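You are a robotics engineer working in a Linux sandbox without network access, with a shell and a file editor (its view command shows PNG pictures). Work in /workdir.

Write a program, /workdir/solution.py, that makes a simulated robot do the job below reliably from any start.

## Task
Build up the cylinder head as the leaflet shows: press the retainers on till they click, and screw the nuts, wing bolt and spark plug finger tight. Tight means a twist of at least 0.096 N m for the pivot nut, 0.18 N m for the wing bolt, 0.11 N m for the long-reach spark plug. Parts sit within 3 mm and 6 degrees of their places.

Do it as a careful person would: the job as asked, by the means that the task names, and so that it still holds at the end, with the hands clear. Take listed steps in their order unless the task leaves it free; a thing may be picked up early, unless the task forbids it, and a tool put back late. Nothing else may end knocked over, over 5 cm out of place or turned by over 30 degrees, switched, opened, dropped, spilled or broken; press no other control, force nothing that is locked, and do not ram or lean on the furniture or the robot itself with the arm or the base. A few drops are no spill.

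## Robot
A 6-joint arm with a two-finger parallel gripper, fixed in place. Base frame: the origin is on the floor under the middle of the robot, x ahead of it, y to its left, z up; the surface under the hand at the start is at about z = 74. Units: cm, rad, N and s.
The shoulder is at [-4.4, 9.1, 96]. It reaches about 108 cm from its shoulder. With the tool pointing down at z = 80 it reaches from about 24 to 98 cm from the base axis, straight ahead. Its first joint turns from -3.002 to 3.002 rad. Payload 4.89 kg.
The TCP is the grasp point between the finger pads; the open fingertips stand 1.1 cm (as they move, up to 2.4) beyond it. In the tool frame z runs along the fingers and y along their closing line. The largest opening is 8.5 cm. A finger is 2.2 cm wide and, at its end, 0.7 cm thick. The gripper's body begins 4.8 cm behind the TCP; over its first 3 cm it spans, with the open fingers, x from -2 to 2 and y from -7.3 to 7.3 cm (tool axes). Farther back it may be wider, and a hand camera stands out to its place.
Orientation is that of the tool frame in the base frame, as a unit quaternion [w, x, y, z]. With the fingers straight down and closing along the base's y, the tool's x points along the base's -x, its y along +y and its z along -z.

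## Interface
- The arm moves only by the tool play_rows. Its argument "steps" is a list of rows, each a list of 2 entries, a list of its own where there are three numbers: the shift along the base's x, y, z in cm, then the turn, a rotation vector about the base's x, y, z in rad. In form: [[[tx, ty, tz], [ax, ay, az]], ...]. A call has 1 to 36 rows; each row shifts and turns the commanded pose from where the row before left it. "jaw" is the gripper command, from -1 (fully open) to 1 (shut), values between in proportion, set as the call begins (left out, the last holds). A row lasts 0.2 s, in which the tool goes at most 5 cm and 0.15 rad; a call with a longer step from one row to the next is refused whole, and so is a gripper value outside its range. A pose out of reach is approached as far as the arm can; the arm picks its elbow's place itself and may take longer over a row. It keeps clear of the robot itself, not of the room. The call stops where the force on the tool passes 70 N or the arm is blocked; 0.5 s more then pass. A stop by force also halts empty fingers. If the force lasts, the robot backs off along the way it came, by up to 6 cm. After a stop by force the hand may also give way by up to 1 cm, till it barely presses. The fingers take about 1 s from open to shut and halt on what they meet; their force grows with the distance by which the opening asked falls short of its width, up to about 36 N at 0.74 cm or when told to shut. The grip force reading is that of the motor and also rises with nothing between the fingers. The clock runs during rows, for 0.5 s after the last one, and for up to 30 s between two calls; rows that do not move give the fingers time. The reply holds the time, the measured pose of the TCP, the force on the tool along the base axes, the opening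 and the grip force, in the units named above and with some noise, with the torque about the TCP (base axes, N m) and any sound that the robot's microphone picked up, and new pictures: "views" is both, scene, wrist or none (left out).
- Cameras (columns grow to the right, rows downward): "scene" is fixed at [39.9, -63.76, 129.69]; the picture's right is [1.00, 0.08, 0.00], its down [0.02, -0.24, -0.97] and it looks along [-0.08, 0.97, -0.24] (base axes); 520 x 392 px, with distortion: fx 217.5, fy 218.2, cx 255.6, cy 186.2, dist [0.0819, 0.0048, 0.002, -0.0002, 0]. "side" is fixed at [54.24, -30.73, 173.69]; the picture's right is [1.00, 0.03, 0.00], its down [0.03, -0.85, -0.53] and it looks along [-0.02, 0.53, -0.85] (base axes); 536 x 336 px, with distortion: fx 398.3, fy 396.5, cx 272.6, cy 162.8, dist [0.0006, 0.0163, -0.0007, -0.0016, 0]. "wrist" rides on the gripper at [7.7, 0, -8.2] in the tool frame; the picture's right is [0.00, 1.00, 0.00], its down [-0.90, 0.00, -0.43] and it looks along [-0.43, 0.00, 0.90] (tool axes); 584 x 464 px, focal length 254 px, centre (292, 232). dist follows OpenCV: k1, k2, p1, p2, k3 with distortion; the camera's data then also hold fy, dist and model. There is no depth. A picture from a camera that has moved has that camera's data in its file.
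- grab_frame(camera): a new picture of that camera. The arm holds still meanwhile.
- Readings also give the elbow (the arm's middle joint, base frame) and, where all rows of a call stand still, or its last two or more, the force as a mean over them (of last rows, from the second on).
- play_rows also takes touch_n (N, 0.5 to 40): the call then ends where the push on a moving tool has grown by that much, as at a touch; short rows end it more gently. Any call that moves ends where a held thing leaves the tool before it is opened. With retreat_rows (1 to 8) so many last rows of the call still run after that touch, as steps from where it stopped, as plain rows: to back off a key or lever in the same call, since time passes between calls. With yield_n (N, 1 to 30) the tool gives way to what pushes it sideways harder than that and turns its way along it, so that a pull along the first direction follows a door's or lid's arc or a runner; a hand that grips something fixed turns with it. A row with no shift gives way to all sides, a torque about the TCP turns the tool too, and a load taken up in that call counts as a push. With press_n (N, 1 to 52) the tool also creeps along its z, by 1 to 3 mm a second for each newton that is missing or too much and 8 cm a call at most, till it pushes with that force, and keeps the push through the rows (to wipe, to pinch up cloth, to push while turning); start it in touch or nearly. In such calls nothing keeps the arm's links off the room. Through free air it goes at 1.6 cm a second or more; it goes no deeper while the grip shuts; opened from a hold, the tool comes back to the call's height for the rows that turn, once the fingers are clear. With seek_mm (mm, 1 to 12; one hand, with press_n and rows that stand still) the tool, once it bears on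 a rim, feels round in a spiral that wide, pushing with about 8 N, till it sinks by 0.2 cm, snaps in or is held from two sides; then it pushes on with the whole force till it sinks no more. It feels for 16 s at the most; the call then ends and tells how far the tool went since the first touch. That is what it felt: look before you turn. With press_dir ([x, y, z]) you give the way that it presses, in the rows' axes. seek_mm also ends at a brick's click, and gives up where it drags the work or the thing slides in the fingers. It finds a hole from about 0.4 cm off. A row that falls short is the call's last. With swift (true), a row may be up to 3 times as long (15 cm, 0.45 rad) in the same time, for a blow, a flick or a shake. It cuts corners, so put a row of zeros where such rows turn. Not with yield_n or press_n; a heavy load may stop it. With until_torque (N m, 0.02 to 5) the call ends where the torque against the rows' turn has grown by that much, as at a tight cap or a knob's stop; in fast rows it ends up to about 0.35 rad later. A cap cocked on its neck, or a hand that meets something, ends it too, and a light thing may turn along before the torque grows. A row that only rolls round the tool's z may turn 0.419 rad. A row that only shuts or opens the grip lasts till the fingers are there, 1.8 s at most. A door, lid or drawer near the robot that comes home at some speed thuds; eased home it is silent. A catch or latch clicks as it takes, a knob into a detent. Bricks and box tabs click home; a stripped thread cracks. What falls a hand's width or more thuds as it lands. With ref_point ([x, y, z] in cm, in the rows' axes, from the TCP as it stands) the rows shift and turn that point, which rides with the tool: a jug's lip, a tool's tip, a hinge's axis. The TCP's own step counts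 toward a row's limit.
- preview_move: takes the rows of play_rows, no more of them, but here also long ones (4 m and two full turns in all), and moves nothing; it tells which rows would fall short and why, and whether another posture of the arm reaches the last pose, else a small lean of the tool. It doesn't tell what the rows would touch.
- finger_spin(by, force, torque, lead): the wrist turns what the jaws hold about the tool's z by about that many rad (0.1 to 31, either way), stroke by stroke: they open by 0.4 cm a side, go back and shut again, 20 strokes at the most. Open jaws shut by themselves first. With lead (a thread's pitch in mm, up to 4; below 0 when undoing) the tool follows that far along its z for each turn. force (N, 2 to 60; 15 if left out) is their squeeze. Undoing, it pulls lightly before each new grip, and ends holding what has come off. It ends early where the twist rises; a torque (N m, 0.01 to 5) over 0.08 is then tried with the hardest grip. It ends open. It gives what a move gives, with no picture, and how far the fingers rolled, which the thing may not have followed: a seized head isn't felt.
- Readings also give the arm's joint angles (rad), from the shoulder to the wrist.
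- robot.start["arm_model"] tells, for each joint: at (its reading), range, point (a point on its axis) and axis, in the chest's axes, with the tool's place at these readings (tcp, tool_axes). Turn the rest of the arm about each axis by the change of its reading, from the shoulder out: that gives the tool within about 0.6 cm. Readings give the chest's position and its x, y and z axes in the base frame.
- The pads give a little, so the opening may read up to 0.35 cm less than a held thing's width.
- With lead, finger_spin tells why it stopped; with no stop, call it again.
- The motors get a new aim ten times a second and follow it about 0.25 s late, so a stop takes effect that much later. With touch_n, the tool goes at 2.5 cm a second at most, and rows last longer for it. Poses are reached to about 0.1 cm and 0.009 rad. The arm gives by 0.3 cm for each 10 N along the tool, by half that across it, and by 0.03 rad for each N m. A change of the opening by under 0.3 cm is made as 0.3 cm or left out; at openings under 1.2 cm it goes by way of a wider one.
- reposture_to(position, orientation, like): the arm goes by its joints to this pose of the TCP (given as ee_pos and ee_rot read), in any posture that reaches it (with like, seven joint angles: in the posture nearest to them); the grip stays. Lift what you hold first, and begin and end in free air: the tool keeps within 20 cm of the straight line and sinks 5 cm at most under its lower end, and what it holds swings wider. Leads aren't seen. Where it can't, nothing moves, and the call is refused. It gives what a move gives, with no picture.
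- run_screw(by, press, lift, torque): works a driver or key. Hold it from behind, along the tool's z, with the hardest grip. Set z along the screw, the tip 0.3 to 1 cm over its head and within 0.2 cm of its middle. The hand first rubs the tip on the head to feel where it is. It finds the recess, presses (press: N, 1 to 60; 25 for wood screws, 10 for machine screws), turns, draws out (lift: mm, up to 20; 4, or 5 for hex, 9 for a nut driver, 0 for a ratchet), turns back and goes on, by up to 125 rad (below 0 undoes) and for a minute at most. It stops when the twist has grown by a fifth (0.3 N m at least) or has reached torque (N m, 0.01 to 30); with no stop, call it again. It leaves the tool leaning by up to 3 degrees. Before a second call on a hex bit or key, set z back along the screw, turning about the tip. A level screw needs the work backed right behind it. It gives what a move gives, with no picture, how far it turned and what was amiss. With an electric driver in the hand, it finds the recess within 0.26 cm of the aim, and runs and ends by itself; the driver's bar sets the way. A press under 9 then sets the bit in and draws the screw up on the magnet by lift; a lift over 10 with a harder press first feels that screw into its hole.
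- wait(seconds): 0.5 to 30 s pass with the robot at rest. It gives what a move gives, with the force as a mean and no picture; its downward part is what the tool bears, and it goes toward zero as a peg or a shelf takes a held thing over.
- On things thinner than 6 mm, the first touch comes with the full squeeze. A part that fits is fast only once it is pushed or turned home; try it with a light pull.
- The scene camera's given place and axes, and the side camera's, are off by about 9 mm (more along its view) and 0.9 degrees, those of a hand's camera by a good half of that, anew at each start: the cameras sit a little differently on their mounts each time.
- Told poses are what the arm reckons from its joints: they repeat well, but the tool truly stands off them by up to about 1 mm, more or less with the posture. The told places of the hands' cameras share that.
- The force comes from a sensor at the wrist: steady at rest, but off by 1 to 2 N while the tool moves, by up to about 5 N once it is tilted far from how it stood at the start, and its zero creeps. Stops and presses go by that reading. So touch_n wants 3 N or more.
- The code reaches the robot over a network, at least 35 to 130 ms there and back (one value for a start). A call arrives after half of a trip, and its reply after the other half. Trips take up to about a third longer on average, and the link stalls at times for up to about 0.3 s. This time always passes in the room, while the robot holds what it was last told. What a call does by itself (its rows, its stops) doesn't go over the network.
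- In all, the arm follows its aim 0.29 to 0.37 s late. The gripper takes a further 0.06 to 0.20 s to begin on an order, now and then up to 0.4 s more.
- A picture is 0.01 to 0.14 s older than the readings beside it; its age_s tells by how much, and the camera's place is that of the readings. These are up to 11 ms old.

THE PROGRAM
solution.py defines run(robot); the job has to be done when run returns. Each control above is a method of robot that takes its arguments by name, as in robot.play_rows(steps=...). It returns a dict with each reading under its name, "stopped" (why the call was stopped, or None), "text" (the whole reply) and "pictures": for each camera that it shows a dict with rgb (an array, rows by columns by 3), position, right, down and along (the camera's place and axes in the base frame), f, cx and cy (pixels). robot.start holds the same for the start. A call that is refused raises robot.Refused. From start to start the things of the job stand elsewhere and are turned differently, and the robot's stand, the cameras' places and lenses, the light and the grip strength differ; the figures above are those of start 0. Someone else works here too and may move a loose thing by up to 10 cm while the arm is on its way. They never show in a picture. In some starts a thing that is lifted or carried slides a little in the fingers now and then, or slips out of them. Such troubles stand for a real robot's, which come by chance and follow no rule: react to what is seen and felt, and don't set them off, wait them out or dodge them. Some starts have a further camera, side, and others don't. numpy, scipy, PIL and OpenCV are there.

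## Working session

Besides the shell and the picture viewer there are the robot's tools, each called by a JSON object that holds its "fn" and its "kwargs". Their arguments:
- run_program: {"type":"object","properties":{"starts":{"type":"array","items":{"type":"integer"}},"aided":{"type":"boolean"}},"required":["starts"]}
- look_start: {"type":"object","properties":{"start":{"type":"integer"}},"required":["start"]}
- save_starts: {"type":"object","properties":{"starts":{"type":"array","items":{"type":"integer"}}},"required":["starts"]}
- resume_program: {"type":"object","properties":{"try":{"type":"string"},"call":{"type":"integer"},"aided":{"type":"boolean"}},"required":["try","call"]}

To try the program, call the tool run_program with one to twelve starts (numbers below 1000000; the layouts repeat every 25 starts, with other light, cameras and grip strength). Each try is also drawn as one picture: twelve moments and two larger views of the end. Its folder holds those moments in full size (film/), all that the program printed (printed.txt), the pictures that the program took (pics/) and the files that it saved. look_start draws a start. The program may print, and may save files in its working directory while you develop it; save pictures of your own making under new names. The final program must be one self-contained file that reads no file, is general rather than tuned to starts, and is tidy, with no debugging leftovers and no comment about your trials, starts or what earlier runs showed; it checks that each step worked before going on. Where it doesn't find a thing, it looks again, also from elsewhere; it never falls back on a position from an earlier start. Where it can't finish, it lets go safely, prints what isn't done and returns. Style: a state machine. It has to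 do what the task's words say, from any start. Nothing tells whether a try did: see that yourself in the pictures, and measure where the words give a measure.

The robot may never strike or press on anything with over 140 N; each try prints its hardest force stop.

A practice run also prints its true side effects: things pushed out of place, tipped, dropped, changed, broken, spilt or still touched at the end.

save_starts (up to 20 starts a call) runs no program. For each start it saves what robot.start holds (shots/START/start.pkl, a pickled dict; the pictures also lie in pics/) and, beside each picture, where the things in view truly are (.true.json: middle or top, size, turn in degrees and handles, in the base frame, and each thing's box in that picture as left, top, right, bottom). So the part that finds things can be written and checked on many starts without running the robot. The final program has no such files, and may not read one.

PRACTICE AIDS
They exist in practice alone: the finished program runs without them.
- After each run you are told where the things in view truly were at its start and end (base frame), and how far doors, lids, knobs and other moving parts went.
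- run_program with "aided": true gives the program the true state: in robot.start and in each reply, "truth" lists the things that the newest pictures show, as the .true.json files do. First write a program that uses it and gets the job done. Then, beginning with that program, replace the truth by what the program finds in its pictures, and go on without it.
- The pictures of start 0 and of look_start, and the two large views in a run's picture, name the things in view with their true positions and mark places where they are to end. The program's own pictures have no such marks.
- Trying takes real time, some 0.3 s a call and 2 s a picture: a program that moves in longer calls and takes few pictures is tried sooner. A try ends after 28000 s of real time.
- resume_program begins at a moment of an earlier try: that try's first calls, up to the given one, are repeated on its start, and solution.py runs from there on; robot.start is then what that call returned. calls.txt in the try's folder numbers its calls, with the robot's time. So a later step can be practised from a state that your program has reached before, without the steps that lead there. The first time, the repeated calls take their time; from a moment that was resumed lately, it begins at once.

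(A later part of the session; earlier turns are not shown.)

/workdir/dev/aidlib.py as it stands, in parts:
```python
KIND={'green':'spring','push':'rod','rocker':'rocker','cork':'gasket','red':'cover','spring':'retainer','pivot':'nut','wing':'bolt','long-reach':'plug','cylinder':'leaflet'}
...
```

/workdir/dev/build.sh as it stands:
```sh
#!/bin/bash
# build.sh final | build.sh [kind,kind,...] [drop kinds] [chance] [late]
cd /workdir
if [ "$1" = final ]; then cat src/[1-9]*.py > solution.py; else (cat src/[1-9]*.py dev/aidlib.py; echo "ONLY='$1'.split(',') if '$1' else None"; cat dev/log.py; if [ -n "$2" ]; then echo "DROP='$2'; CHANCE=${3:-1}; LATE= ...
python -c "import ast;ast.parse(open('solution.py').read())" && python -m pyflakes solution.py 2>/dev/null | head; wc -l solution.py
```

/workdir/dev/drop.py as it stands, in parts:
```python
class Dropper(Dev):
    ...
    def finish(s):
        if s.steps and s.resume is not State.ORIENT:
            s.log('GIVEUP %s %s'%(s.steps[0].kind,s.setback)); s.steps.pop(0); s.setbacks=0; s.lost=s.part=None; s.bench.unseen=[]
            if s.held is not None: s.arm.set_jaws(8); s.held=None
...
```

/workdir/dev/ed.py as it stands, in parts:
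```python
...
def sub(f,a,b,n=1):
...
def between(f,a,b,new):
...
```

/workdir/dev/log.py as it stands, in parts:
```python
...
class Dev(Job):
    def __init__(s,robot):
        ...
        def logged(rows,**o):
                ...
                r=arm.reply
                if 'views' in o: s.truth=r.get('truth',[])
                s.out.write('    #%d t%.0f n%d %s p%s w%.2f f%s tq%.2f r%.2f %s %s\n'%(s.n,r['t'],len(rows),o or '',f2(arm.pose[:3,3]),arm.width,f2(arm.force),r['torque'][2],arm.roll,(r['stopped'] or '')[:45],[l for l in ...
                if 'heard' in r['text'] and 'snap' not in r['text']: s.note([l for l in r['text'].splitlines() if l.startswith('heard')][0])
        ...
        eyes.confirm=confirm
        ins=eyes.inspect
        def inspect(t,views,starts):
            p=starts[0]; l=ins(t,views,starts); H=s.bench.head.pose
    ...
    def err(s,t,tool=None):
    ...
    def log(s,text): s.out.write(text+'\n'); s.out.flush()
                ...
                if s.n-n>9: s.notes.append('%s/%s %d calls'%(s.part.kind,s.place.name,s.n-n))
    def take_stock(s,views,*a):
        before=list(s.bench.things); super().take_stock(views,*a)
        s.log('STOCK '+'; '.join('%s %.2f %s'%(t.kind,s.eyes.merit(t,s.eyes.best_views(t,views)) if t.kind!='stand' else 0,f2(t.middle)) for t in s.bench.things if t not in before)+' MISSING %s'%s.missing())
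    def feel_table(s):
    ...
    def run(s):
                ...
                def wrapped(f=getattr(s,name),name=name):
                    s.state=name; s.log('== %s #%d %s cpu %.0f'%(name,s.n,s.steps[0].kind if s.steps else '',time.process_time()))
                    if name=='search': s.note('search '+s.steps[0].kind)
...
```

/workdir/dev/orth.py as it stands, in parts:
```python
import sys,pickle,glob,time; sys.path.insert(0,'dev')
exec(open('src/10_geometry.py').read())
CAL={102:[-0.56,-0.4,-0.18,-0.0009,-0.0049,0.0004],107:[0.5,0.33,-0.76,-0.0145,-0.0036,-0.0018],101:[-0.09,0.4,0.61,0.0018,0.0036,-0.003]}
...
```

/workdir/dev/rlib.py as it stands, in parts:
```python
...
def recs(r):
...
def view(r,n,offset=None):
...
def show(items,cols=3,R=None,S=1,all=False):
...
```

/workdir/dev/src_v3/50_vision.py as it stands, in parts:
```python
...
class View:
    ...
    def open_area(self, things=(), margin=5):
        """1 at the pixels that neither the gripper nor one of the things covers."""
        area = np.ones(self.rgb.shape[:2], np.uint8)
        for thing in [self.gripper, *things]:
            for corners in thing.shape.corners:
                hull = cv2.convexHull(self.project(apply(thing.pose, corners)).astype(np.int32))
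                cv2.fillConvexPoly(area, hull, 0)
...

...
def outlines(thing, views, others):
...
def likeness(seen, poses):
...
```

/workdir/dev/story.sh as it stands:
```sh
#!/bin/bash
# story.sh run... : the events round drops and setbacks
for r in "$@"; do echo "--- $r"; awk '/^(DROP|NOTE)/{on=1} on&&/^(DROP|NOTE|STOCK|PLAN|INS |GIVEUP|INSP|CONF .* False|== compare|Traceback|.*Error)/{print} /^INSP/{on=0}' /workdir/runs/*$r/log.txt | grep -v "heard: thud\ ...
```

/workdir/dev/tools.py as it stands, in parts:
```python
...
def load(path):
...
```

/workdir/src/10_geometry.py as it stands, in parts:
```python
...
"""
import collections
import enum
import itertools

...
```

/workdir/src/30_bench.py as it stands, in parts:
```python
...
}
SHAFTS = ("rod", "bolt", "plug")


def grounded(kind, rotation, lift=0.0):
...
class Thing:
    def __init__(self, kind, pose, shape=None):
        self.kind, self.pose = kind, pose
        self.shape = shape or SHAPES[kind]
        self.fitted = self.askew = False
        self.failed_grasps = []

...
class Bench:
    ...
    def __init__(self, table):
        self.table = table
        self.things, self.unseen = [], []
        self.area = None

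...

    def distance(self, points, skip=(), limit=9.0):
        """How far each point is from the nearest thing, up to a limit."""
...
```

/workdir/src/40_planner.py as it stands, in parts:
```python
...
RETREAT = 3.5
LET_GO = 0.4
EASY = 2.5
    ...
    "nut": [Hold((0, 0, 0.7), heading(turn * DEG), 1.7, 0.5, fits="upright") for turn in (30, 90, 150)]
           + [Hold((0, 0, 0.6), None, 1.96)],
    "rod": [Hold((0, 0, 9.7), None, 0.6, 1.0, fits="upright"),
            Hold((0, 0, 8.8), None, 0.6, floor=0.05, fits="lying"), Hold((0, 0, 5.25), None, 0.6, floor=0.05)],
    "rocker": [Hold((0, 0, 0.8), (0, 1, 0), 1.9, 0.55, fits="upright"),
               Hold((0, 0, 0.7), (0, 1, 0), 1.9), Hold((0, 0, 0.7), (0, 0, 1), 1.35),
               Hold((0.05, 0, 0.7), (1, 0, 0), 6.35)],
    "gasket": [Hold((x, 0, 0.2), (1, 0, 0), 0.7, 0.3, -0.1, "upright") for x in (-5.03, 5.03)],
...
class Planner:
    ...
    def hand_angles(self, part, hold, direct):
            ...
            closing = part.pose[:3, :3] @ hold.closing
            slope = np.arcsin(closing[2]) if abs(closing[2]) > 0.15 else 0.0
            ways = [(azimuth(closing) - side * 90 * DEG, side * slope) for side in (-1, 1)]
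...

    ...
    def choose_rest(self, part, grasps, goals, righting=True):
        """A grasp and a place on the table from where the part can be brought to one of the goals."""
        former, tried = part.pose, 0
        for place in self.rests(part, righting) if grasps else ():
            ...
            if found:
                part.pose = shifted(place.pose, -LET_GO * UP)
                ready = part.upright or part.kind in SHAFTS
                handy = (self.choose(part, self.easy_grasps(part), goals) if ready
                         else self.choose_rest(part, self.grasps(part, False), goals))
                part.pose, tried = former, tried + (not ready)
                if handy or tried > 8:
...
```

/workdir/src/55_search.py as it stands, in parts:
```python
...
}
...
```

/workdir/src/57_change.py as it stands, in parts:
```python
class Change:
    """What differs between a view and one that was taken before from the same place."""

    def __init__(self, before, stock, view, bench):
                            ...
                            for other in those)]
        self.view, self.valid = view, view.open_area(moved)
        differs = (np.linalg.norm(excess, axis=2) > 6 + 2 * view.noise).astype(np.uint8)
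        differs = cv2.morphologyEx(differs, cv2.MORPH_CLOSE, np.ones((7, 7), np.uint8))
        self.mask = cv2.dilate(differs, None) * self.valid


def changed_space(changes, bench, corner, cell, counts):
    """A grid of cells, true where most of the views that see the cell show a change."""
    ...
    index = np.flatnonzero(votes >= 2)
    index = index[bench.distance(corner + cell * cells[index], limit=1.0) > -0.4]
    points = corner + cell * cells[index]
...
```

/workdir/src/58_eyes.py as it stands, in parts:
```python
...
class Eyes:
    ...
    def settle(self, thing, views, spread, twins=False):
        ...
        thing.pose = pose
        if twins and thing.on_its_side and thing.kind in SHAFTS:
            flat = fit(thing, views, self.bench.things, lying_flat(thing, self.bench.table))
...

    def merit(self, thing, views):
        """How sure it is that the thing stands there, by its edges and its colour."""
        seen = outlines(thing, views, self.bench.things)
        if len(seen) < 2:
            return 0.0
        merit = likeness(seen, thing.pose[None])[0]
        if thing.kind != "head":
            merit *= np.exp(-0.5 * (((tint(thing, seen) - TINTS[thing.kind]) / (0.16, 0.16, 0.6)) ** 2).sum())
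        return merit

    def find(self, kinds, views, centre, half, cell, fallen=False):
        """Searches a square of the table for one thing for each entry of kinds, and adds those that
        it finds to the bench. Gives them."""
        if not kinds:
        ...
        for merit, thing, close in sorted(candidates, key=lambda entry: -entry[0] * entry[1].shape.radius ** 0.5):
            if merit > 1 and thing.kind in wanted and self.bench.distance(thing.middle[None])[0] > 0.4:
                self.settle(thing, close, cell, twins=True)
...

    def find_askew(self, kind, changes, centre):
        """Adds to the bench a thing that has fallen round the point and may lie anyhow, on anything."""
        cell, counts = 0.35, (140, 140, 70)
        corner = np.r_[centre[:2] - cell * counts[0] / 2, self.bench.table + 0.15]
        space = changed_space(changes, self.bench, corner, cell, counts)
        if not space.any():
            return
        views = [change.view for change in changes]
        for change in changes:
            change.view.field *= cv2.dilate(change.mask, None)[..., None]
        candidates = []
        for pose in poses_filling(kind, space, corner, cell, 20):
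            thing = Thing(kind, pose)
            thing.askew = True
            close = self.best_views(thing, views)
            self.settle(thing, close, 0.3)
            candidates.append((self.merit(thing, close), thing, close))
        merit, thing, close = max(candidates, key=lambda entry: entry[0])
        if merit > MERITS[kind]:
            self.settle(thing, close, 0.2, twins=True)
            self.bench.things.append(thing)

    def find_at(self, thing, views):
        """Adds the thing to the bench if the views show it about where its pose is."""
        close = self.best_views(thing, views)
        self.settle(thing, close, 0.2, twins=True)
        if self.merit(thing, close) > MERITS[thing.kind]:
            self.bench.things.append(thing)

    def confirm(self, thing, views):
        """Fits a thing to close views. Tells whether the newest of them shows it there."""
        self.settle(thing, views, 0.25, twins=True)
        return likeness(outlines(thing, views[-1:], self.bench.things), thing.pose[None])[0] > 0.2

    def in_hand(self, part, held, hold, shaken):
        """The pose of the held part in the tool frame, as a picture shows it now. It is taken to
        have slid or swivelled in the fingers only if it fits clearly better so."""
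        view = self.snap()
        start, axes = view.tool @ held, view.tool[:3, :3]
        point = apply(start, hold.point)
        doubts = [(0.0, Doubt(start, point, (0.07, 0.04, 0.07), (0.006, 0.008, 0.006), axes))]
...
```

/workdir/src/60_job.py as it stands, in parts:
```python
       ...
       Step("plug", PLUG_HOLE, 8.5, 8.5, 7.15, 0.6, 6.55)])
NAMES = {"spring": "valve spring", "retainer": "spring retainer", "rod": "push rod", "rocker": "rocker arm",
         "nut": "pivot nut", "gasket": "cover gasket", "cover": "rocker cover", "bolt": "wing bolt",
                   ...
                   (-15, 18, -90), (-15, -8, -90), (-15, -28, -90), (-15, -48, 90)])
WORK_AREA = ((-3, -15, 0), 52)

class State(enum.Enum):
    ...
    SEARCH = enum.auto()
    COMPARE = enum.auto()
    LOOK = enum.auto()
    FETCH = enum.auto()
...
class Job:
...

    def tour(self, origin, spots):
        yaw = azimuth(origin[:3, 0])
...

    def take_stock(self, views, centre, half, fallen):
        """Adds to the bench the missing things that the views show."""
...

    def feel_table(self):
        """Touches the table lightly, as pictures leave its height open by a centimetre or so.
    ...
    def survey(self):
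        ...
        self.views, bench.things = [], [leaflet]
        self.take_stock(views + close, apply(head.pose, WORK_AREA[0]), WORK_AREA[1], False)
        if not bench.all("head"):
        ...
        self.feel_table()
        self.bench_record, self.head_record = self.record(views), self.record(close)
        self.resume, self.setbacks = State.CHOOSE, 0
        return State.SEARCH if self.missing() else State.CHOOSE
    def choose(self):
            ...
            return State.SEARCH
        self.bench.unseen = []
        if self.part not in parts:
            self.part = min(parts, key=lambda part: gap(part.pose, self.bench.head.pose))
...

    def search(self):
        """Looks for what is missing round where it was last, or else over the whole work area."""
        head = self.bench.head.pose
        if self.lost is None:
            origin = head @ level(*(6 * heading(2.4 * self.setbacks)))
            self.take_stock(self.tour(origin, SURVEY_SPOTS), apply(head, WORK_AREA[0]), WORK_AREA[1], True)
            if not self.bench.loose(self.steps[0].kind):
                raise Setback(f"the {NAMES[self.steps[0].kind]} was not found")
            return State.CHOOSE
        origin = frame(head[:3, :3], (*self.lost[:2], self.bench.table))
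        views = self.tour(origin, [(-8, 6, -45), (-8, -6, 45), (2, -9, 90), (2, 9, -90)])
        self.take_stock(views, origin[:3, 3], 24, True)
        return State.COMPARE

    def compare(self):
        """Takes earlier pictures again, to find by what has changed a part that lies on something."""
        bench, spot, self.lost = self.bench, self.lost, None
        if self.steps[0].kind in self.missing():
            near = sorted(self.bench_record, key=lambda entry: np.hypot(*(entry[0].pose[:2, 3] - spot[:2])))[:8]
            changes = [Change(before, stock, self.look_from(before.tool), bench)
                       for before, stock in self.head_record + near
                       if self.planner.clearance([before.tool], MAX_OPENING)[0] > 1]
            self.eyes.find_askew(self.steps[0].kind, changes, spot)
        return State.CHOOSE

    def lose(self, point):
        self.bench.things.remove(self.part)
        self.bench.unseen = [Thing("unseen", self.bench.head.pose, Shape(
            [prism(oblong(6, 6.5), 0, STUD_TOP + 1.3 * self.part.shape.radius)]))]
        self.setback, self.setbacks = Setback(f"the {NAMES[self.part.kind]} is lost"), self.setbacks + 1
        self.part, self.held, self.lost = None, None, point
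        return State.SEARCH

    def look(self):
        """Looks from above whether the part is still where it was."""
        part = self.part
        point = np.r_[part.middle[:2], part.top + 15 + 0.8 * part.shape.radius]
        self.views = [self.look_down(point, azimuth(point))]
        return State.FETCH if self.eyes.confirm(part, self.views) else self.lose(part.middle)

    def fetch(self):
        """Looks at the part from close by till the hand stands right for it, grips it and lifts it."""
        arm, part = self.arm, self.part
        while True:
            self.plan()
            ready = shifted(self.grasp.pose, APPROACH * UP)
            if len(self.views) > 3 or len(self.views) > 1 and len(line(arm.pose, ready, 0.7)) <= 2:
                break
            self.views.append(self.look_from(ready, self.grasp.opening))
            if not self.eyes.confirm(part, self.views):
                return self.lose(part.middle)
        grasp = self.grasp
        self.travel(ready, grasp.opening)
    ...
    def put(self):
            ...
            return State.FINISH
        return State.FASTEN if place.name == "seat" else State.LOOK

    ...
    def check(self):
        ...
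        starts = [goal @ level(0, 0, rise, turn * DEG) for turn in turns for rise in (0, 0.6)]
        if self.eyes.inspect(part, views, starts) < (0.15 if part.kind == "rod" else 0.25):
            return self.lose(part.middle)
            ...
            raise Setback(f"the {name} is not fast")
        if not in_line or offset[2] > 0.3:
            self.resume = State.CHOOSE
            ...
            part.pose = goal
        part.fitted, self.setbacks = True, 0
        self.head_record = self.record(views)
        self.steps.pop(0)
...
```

```bash
cd /workdir; python - <<'E'
exec(open('dev/ed.py').read())
B,P,J,A,Y,V,C='src/30_bench.py','src/40_planner.py','src/60_job.py','src/20_arm.py','src/58_eyes.py','src/50_vision.py','src/57_change.py'
sub('src/10_geometry.py','import collections\n','import collections\nimport copy\n')
sub(P,'slope = np.arcsin(closing[2]) if','slope = np.arcsin(0.999 * closing[2]) if')
sub(P,'LET_GO = 0.4','LET_GO = 0.1')
sub(P,'+ [Hold((0, 0, 0.6), None, 1.96)],','+ [Hold((0, 0, z), None, 1.96) for z in (0.85, 0.6)],')
sub(P,'Hold((0.05, 0, 0.7), (1, 0, 0), 6.35)]','Hold((0.05, 0, 0.95), (1, 0, 0), 6.35)]')
sub(P,'''Hold((0, 0, 8.8), None, 0.6, floor=0.05, fits="lying"), Hold((0, 0, 5.25), None, 0.6, floor=0.05)],''','''Hold((0, 0, 8.8), None, 0.6, floor=0.05, fits="lying")]
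           + [Hold((0, 0, z), None, 0.6, floor=0.05) for z in (5.25, 7, 3.5, 1.7, 0.4, 10)],''')
sub(V,'''        for thing in [self.gripper, *things]:
            for corners in thing.shape.corners:
                hull''','''        for thing in [self.gripper, *things]:
            for corners in thing.shape.corners[thing.kind == "head":]:
                hull''')
sub(V,'"""1 at the pixels that neither the gripper nor one of the things covers."""','''"""1 at the pixels that neither the gripper nor one of the things covers. The head's base
        plate counts as open, for parts may lie on it."""''')
sub(B,'        self.things, self.unseen = [], []\n','        self.things, self.unseen, self.mirages = [], [], []\n')
sub(B,'''    def distance(self, points, skip=(), limit=9.0):''','''    def room_round(self, thing):
        """How near the thing comes to another one; negative if they overlap."""
        return self.distance(apply(thing.pose, thing.points()), [thing, *self.unseen]).min()

    def admits(self, thing):
        """Whether the thing can be where it seems to be."""
        return (self.distance(thing.middle[None], self.unseen)[0] > 0 and self.room_round(thing) > -0.55
                and all(np.linalg.norm(thing.middle - point) > 1.5 for point in self.mirages))

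    def distance(self, points, skip=(), limit=9.0):''')
sub(C,'''        self.view, self.valid = view, view.open_area(moved)
''','''        self.valid = view.open_area(moved)
''')
sub(C,'''        self.mask = cv2.dilate(differs, None) * self.valid
''','''        self.mask = cv2.dilate(differs, None) * self.valid
        self.view = copy.copy(view)
        self.view.field = view.field * cv2.dilate(self.mask, None)[..., None]
''')
sub(C,'"""What differs between a view and one that was taken before from the same place."""','''"""Where a view differs from one taken before from the same place, apart from things that are
    known to have moved, and the view with no edges elsewhere."""''')
sub(C,'index = index[bench.distance(corner + cell * cells[index], limit=1.0) > -0.4]','index = index[bench.distance(corner + cell * cells[index], bench.unseen, 1.0) > -0.4]')
sub(Y,'if twins and thing.on_its_side and thing.kind in SHAFTS:','if twins and thing.on_its_side and thing.kind in SHAFTS and not thing.askew:')
between(Y,'    def merit(self','    def find(self','''    def merit(self, thing, views):
        """How sure it is that the thing stands there, by its edges and its colour. Steel mirrors
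        what it lies on, so colour counts for less if that is not the table."""
        seen = outlines(thing, views, self.bench.things)
        if len(seen) < 2:
            return 0.0
        merit = likeness(seen, thing.pose[None])[0]
        if thing.kind != "head":
            spread = np.array([0.16, 0.16, 0.6]) * (2.5 if thing.askew else 1)
            merit *= np.exp(-0.5 * (((tint(thing, seen) - TINTS[thing.kind]) / spread) ** 2).sum())
        return merit

''')
sub(Y,'and self.bench.distance(thing.middle[None])[0] > 0.4:','and self.bench.admits(thing):')
between(Y,'    def find_askew(self','    def find_at(self','''    def find_askew(self, kind, changes, centre):
        """Adds to the bench a thing that has fallen near the point and may lie anyhow, on anything."""
        cell, counts = 0.35, (150, 150, 80)
        corner = np.r_[centre[:2] - cell * counts[0] / 2, self.bench.table + 0.15]
        space = changed_space(changes, self.bench, corner, cell, counts)
        candidates = []
        for pose in poses_filling(kind, space, corner, cell, 24) if space.any() else ():
            thing = Thing(kind, pose, askew=True)
            close = self.best_views(thing, [change.view for change in changes])
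            self.settle(thing, close, 0.3)
            candidates.append((self.merit(thing, close) * self.bench.admits(thing), thing))
        merit, thing = max(candidates, key=lambda entry: entry[0], default=(0, None))
        if merit > 0.22:
            self.bench.things.append(thing)

    def identify(self, part, views):
        """Tries every way in which a part may lie about where it seems to be. Gives its likeness."""
        bench, kind = self.bench, part.kind
        others = [thing for thing in bench.things if thing is not part]
        starts = [(part.pose, part.askew), (part.pose, True)]
        for ground in {bench.table, part.bottom if part.bottom > bench.table + 0.3 else bench.table}:
            chart = Chart(views, ground, part.middle, 2 * part.shape.radius + 3, 0.08 + 0.02 * part.shape.radius)
            starts += [(pose, askew) for rest, period in RESTS[kind] for pose in chart.search(kind, rest, period, 2)
                       for askew in {ground > bench.table, kind in SHAFTS or ground > bench.table}]
        results = []
        for part.pose, part.askew in starts:
            score = self.settle(part, views, 0.25, twins=True) - 0.05 * part.askew
            if part.bottom > bench.table - 0.4 and bench.room_round(part) > -0.55:
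                results.append((score * (len(outlines(part, views, others)) > 1), part.pose, part.askew))
        score, part.pose, part.askew = max(results, key=lambda result: result[0], default=(0, *starts[0]))
        if kind in REVERSIBLE and part.pose[2, 2] < 0:
            part.pose = turned(part.pose, np.pi * part.pose[:3, 0], apply(part.pose, part.shape.middle * UP))
        if part.pose[2, 2] > np.cos(5 * DEG) and kind not in SHAFTS:
            part.pose, part.askew = turned(part.pose, swing(part.pose[:3, 2], UP), part.middle), False
        elif bench.room_round(part) < 0.15:
            part.askew = True
        return score

    def review(self, views):
        """Takes off the bench the loose things that the views no longer show."""
        for thing in [thing for thing in self.bench.things if thing.kind in (*NAMES, "rack") and not thing.fitted]:
            close = self.best_views(thing, views)
            if len(close) > 1 and self.settle(thing, close, 0.2) < 0.2:
                self.bench.things.remove(thing)

''')
sub(B,'''    def __init__(self, kind, pose, shape=None):''','''    """Something on the bench. It is askew if it need not lie flat on the table."""

    def __init__(self, kind, pose, shape=None, askew=False):''')
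sub(B,'        self.fitted = self.askew = False\n','        self.fitted, self.askew = False, askew\n')
s=open(J).read(); i=s.index('NAMES = {'); j=s.index('LARGE = '); names=s[i:j]; open(J,'w').write(s[:i]+s[j:])
sub(B,'SHAFTS = ("rod", "bolt", "plug")\n',names+'SHAFTS = ("rod", "bolt", "plug")\nREVERSIBLE = ("spring", "rod", "rocker", "nut", "gasket")\n')
sub(J,'    COMPARE = enum.auto()\n','    EXAMINE = enum.auto()\n')
sub(J,'''        self.bench_record, self.head_record = self.record(views), self.record(close)
''','''        self.bench_record = self.record(views)
        self.head_record = self.record(self.look_round(apply(head.pose, INSPECTION_HEIGHT * UP), ALL_ROUND))
''')
between(J,'    def search(self):','    def look(self):','''    def search(self):
        """Looks over the work area for what is missing. A lost part may lie on anything, so for it
        earlier pictures are taken again to see what has changed."""
        bench, eyes, kind = self.bench, self.eyes, self.steps[0].kind
        centre, half = apply(bench.head.pose, WORK_AREA[0]), WORK_AREA[1]
        spot, self.lost, self.resume = self.lost, None, State.CHOOSE
        if spot is None:
            shift = 6 * heading(2.4 * self.setbacks)
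            views = self.tour(bench.head.pose @ level(*shift), SURVEY_SPOTS + HEAD_SPOTS + OUTER_SPOTS * self.setbacks)
            half += 8 * min(self.setbacks, 2)
        else:
            record = [entry for entry in self.bench_record + self.head_record
                      if self.planner.clearance([entry[0].tool], MAX_OPENING)[0] > 1]
            views = [self.look_from(before.tool) for before, _ in record]
        eyes.review(views)
        known = bench.all(kind)
        if spot is not None:
            self.take_stock([other for other in self.missing() if other != kind], views, centre, half)
            eyes.find_askew(kind, [Change(*entry, view, bench) for entry, view in zip(record, views)], spot)
        self.take_stock(self.missing(), views, centre, half)
        found = [thing for thing in bench.all(kind) if thing not in known]
        if found:
            self.part = found[0]
            return State.EXAMINE
        if spot is None and not bench.loose(kind):
            raise Setback(f"the {NAMES[kind]} was not found")
        return State.CHOOSE if spot is None else State.SEARCH

    def examine(self):
        """Looks at a part from all round to see how it lies."""
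        part, point = self.part, self.part.middle
        self.resume = State.CHOOSE
        yaws = azimuth(point) + np.array(sorted(ALL_ROUND, reverse=self.arm.roll < 0)) * DEG
        views = [self.look_down(self.over(part) - 7 * heading(yaw), yaw) for yaw in yaws]
        if self.eyes.identify(part, views) < 0.28:
            self.bench.mirages.append(point)
            return self.lose(point)
        self.views = views
        return State.FETCH

    def lose(self, point):
        """Gives up the part's place. Till it is found the hand keeps well above the head, where it may lie."""
        bench, part = self.bench, self.part
        bench.things.remove(part)
        if np.hypot(*(point - bench.head.middle)[:2]) < 12 + part.shape.radius:
            cover = Shape([prism(oblong(6, 6.5), 0, STUD_TOP + 1.3 * part.shape.radius)])
            bench.unseen = [Thing("unseen", bench.head.pose, cover)]
        self.setback, self.setbacks = Setback(f"the {NAMES[part.kind]} is lost"), self.setbacks + 1
        self.part, self.held, self.lost = None, None, point
        return State.SEARCH if self.setbacks < MOST_SETBACKS else State.FINISH

''')
between(J,'''        point = np.r_[part.middle[:2], part.top + 15''','''        return State.FETCH if self.eyes.confirm''','''        yaw, aside = azimuth(part.middle), 5 if part.upright and part.kind in SHAFTS else 0
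        self.views = [self.look_down(self.over(part) - aside * heading(yaw), yaw)]
''')
sub(J,'''    def tour(self, origin, spots):''','''    def over(self, part):
        """The point from where the camera sees a part well."""
        return np.r_[part.middle[:2], part.top + 15 + 0.8 * part.shape.radius]

    def tour(self, origin, spots):''')
between(J,'    def take_stock(self','    def feel_table','''    def take_stock(self, kinds, views, centre, half, fallen=True):
        """Adds to the bench those things of the kinds that the views show."""
        bench, eyes = self.bench, self.eyes
        eyes.find([kind for kind in kinds if kind in LARGE], views, centre, half, 0.35, fallen)
        if bench.all("gasket") and not bench.all("stand"):
            bench.things.append(Thing("stand", shifted(bench.all("gasket")[0].pose, -STAND_HEIGHT * UP)))
        for kind in SHAFTS:
            for place in self.rack_holes(kind):
                if kind in kinds and kind in self.missing():
                    eyes.find_at(Thing(kind, place.pose), views)
        small = [kind for kind in self.missing() if kind in kinds and kind not in LARGE]
        eyes.find(small, views, centre, half, 0.18, fallen)

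''')
sub(J,'self.take_stock(views + close, apply','self.take_stock(self.missing(), views + close, apply')
sub(J,'WORK_AREA = ','''HEAD_SPOTS = [(-14, -2, 0), (0, 14, -90), (13, 3, -135), (13, -7, 135), (0, -19, 90)]
OUTER_SPOTS = [(-45, 25, 0), (-45, -15, 0), (-45, -55, 0), (-10, -68, 45), (-10, 42, -45)]
WORK_AREA = ''')
sub(J,'SURVEY_SPOTS + HEAD_SPOTS + OUTER_SPOTS * self.setbacks)','spots)')
sub(J,'''            shift = 6 * heading(2.4 * self.setbacks)
            views = self.tour(bench.head.pose @ level(*shift), spots)
            half += 8 * min(self.setbacks, 2)
''','''            spots = SURVEY_SPOTS + HEAD_SPOTS + OUTER_SPOTS * (self.setbacks > 1)
            views = self.tour(bench.head.pose @ level(*(3 * heading(2.4 * self.setbacks))), spots)
            half += 18 * (self.setbacks > 1)
''')
sub(J,'''        self.bench.unseen = []
        if self.part not in''','''        if self.part not in''')
sub(J,'''        self.views = views
        return State.FETCH''','''        self.views, self.bench.unseen = views, []
        return State.FETCH''')
sub(J,'''        arm, part = self.arm, self.part
        while True:
            self.plan()
            ready = shifted(self.grasp.pose, APPROACH * UP)
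            if len(self.views) > 3 or len(self.views) > 1 and len(line(arm.pose, ready, 0.7)) <= 2:
                break
''','''        arm, part, self.resume = self.arm, self.part, State.EXAMINE
        self.bench.unseen = []
        for looks in itertools.count():
            self.plan()
            ready = shifted(self.grasp.pose, APPROACH * UP)
            if looks == 3 or looks and len(line(arm.pose, ready, 0.7)) <= 2:
                break
''')
sub(J,'self.views, self.bench.unseen = views, []','self.views = views')
sub(J,'''            if not self.eyes.confirm(part, self.views):
                return self.lose(part.middle)
        grasp''','''            if not self.eyes.confirm(part, self.views):
                raise Setback(f"the {NAMES[part.kind]} is not as it seemed")
        grasp''')
sub(J,'return State.FASTEN if place.name == "seat" else State.LOOK','return {"seat": State.FASTEN, "rack": State.LOOK, "table": State.EXAMINE}[place.name]')
sub(J,'< (0.15 if part.kind == "rod" else 0.25):','< {"rod": 0.15, "plug": 0.25}.get(part.kind, 0.35):')
sub(J,'if not in_line or offset[2] > 0.3:','if not in_line or offset[2] > (0.9 if part.kind == "rod" else 0.3):')
sub(J,'''        part.fitted, self.setbacks = True, 0
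''','''        part.fitted, self.setbacks, self.bench.mirages = True, 0, []
''')
L='dev/log.py'
sub(L,'def take_stock(s,views,*a):\n        before=list(s.bench.things); super().take_stock(views,*a)\n        s.log(','def take_stock(s,kinds,views,*a):\n        before=list(s.bench.things); super().take_stock(kinds,views,*a)\n        if kinds: s.log(')
sub(L,'''        ins=eyes.inspect
''','''        fa=eyes.find_askew
        def find_askew(kind,ch,c):
            n=len(s.bench.things); fa(kind,ch,c); t=s.bench.things[-1]
            s.log('ASKEW '+('%.2f err %s'%(eyes.merit(t,eyes.best_views(t,[x.view for x in ch])),s.err(t)) if len(s.bench.things)>n else 'none'))
        eyes.find_askew=find_askew
        idf=eyes.identify
        def identify(t,views):
            l=idf(t,views); s.log('IDENT #%d %.2f %s err %s'%(s.n,l,'askew' if t.askew else '',s.err(t))); return l
        eyes.identify=identify
        ins=eyes.inspect
''')
sub(L,"if 'views' in o: s.truth=r.get('truth',[])","""if 'views' in o:
                    new=r.get('truth',[]); s.truth=new+[x for x in s.truth if s.state in('search','examine') and all(np.linalg.norm(np.subtract(x['centre'],y['centre']))>.3 for y in new)]""")
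sub(L,"s.state=name; s.log(","s.state=name; s.truth=[] if name in('search','examine') else s.truth; s.log(")
sub('dev/drop.py',"s.steps.pop(0); s.setbacks=0;","s.skip=s.steps.pop(0); s.setbacks=0; s.bench.mirages=[]; s.resume=State.CHOOSE\n            if s.part in s.bench.things: s.part.fitted=True\n            else: s.bench.things.append(Thing(s.skip.kind,level(0,0,-99))); s.bench.things[-1].fitted=True\n           ")
E
sed -i 's/|== compare|/|ASKEW|IDENT|/' dev/story.sh; grep -n "GIVEUP" -A5 dev/drop.py | head -8; dev/build.sh; sed -n '/def viewpoint/,/raise Setback/p' src/40_planner.py | head -3; cat dev/find_test.py | head -30
```

```text
22:            s.log('GIVEUP %s %s'%(s.steps[0].kind,s.setback)); s.skip=s.steps.pop(0); s.setbacks=0; s.bench.mirages=[]; s.resume=State.CHOOSE
23-            if s.part in s.bench.things: s.part.fitted=True
24-            else: s.bench.things.append(Thing(s.skip.kind,level(0,0,-99))); s.bench.things[-1].fitted=True
25-            s.lost=s.part=None; s.bench.unseen=[]
26-            if s.held is not None: s.arm.set_jaws(8); s.held=None
27-            return State.CHOOSE
2285 solution.py
    def viewpoint(self, point, yaw, opening):
        """A tool pose with the camera at the point, or as near to that as there is room."""
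        changes = itertools.product(range(0, 40, 3), (0, 3, 7, 12), (0, 30, -30, 70, -70))
exec(open('dev/vlib.py').read())
SMALL=["spring"]*2+["retainer"]*2+["nut"]*2+["rocker"]*2+["bolt","plug"]
for path in RUNS[int(sys.argv[1]):int(sys.argv[2])]:
    cam,VS,things=load_run(path,('start','over','survey','head'))
    b=Bench(74.0); E=Eyes(None,b); E.camera=cam
    H=things[0].pose; t0=time.time()
    lf=[t for t in things if t.kind=='leaflet']; b.things=lf[:1]
    S=[v for v in VS if v.tag in('survey','head')]
    c=apply(H,(-3,-15,0))
    f=E.find(['head','rack','cover','gasket'],S,c,52,.35); t1=time.time()
    g=b.all('gasket')
    if g: b.things.append(Thing('stand',shifted(g[0].pose,-STAND_HEIGHT*UP)))
    b.things+=[t for t in things if t.kind=='rod']
    f+=E.find(SMALL,S,c,52,.18)
    out=[]
    for t in f:
        tr=min([x for x in things if x.kind==t.kind],key=lambda x:np.linalg.norm(x.middle-t.middle))
        e=np.linalg.norm(tr.middle-t.middle)
        if t.kind in SHAFTS: a=np.degrees(np.arccos(np.clip(t.pose[:3,2]@tr.pose[:3,2],-1,1)))
        else:
            per={'nut':60,'cover':180,'gasket':180,'spring':1,'retainer':1}.get(t.kind,360)
            a=np.degrees(azimuth(t.pose[:3,0])-azimuth(tr.pose[:3,0]))+(30 if t.kind=='nut' else 0); a=(a+per/2)%per-per/2
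        out.append('%s %.2f e%.2f a%.0f%s'%(t.kind[:4],E.merit(t,E.best_views(t,S)),e,a,' <<<<' if e>.5 or abs(a)>12 else ''))
    print(path[-3:],len(f),'t %.0f %.0f'%(t1-t0,time.time()-t1),'; '.join(out),flush=True)
```

```bash
cd /workdir; python - <<'E'
exec(open('dev/ed.py').read())
B,P,J,A,Y,V,C='src/30_bench.py','src/40_planner.py','src/60_job.py','src/20_arm.py','src/58_eyes.py','src/50_vision.py','src/57_change.py'
between(B,'    def admits(self','    def distance(self, points, skip=(), limit','''    def admits(self, thing):
        """Whether the thing can be where it seems to be. A shaft may stand in a hole, and other
        parts may sit round the head's studs."""
        if thing.kind in SHAFTS and thing.upright:
            return True
        apart = self.distance(thing.middle[None], [thing, *self.all("head"), *self.unseen])[0]
        return (apart > 0.15 and self.room_round(thing) > -0.55 and thing.bottom > self.table - 0.4
                and all(np.linalg.norm(thing.middle - point) > 1.5 for point in self.mirages))

''')
sub(Y,'if part.bottom > bench.table - 0.4 and bench.room_round(part) > -0.55:','if bench.admits(part):')
between(Y,'''        if part.pose[2, 2] > np.cos(5 * DEG) and''','''        return score''','''        if part.pose[2, 2] > np.cos(5 * DEG):
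            part.askew = False
            if kind not in SHAFTS:
                part.pose = turned(part.pose, swing(part.pose[:3, 2], UP), part.middle)
        elif bench.room_round(part) < 0.15:
            part.askew = True
''')
sub(P,'former, tried = part.pose, 0','former, tried = (part.pose, part.askew), 0')
sub(P,'part.pose = shifted(place.pose, -LET_GO * UP)\n                ready','part.pose, part.askew = shifted(place.pose, -LET_GO * UP), False\n                ready')
sub(P,'part.pose, tried = former, tried + (not ready)','(part.pose, part.askew), tried = former, tried + (not ready)')
sub(P,'''        """A tool pose with the camera at the point, or as near to that as there is room."""
        changes = itertools.product(range(0, 40, 3), (0, 3, 7, 12), (0, 30, -30, 70, -70))
        for pull, rise, turn in sorted(changes, key=lambda k: k[0] + k[1] + abs(k[2]) / 6):''','''        """A tool pose with the camera at the point, or as near to that as there is room."""
        changes = itertools.product(range(-30, 49, 3), (0, 3, 7, 12), (0, 30, -30, 70, -70))
        for pull, rise, turn in sorted(changes, key=lambda k: max(k[0], -3 * k[0]) + k[1] + abs(k[2]) / 6):''')
sub(Y,'if merit > 1 and thing.kind in wanted and self.bench.admits(thing):','if merit > 1 and thing.kind in wanted and (thing.kind == "leaflet" or self.bench.admits(thing)):')
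E
cat > /tmp/t5.py <<'E'
exec(open('dev/rlib.py').read())
# redo the first stock-taking offline
for r in sys.argv[1:]:
    R=recs(r); V=[view(r,d['n']) for d in R if d['state']=='survey'][:21]; first=view(r,[d['n'] for d in R if d['state'] not in('survey','orient')][0])
    for v in V: v.camera=first.camera
    class Rb: pass
    rb=Rb(); rb.start=pickle.load(open('shots/0/start.pkl','rb')); J=Job(rb); J.eyes.camera=first.camera; b=J.bench; b.table=first.table
    H=[t for t in first.things if t.kind=='head'][0].pose; b.things=[t for t in first.things if t.kind=='leaflet']; t0=time.time()
    J.take_stock(J.missing(),V,apply(H,WORK_AREA[0]),WORK_AREA[1],False)
    T=[t for v in V for t in v.truth]; bad=[]
    for t in b.things:
        c=[np.linalg.norm(t.middle-x['centre']) for x in T if KIND.get(x['name'].split()[0])==t.kind]
        if c and t.kind!='leaflet' and min(c)>.5: bad.append((t.kind,round(min(c),1)))
    print(r,J.missing(),bad,'%.0fs'%(time.time()-t0),flush=True)
E
(python /tmp/t5.py 034_start403 034_start401 032_start209 032_start210 033_start307 033_start321 032_start222 > /tmp/f1 2>&1 & python /tmp/t5.py 032_start203 034_start400 032_start213 032_start214 032_start224 033_start315 034_start404 > /tmp/f2 2>&1; wait); cat /tmp/f1 /tmp/f2
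```

```text
034_start403 [] [] 23s
034_start401 [] [] 24s
032_start209 [] [] 23s
032_start210 [] [] 24s
033_start307 [] [] 26s
033_start321 [] [] 26s
032_start222 [] [] 24s
032_start203 [] [] 23s
034_start400 [] [] 25s
032_start213 [] [] 25s
032_start214 [] [] 24s
032_start224 [] [] 23s
033_start315 [] [] 26s
034_start404 [] [] 25s
```

```bash
cd /workdir; (timeout 560 python dev/fall_test.py 2 4 spring,retainer,rod,rocker > /tmp/f1 2>&1 & timeout 560 python dev/fall_test.py 7 4 nut,cover > /tmp/f2 2>&1; wait); cat /tmp/f1 /tmp/f2
```

```text
spring 0 5s {'t(h1 27/66)>S': 1, 't(h1 59/32)>S': 1, 't(h1 36/54)>S': 1, 't(h0 27/66)>S': 1}
retainer 0 34s {'t(h1 22/22)>t(h0 59/32)>S': 1, 't(h0 36/54)>S': 1, 't(h1 12/12)>t(h0 59/32)>S': 1, 't(h1 12/12)>t(h0 24/66)>S': 1}
retainer 1 28s {'t(h1 58/34)>t(h0 24/66)>S': 1, 't(h1 36/36)>NONE[9. 2.]': 1, 't(h1 58/33)>t(h0 59/32)>S': 1, 't(h1 58/32)>t(h0 24/66)>S': 1}
rod 0 2s {'s(h1 45/45)': 3, 't(h2 24/24)>NONE[-2. 13.]': 1}
rocker 0 9s {'t(h2 0/0)>t(h3 36/54)>S': 2, 't(h2 0/0)>t(h3 48/42)>S': 1, 't(h3 48/42)>S': 1}
nut 0 28s {'t(h4 58/58)>t(h3 0/0)>t(h3 0/0)>t(h3 0/0)': 1, 't(h3 48/42)>S': 1, 't(h3 36/54)>S': 1, 't(h4 12/12)>t(h3 48/42)>s(h2 0/0)': 1}
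nut 1 13s {'t(h3 48/42)>S': 1, 't(h3 0/0)>t(h3 59/32)>S': 1, 't(h3 36/54)>S': 1, 't(h3 0/0)>t(h3 48/42)>S': 1}
cover 0 8s {'t(h1 24/66)>S': 3, 't(h1 36/54)>S': 1}
cover 1 9s {'t(h0 36/54)>S': 4}
cover 2 13s {'t(h4 36/54)>t(h1 24/66)>S': 4}
```

```bash
cd /workdir; ls; wc -l src/*
```

```text
dev
pics
runs
shots
solution.py
src
start0
   126 src/10_geometry.py
   185 src/20_arm.py
   305 src/30_bench.py
   339 src/40_planner.py
   268 src/50_vision.py
   106 src/55_search.py
    72 src/57_change.py
   203 src/58_eyes.py
   560 src/60_job.py
  2164 total
```

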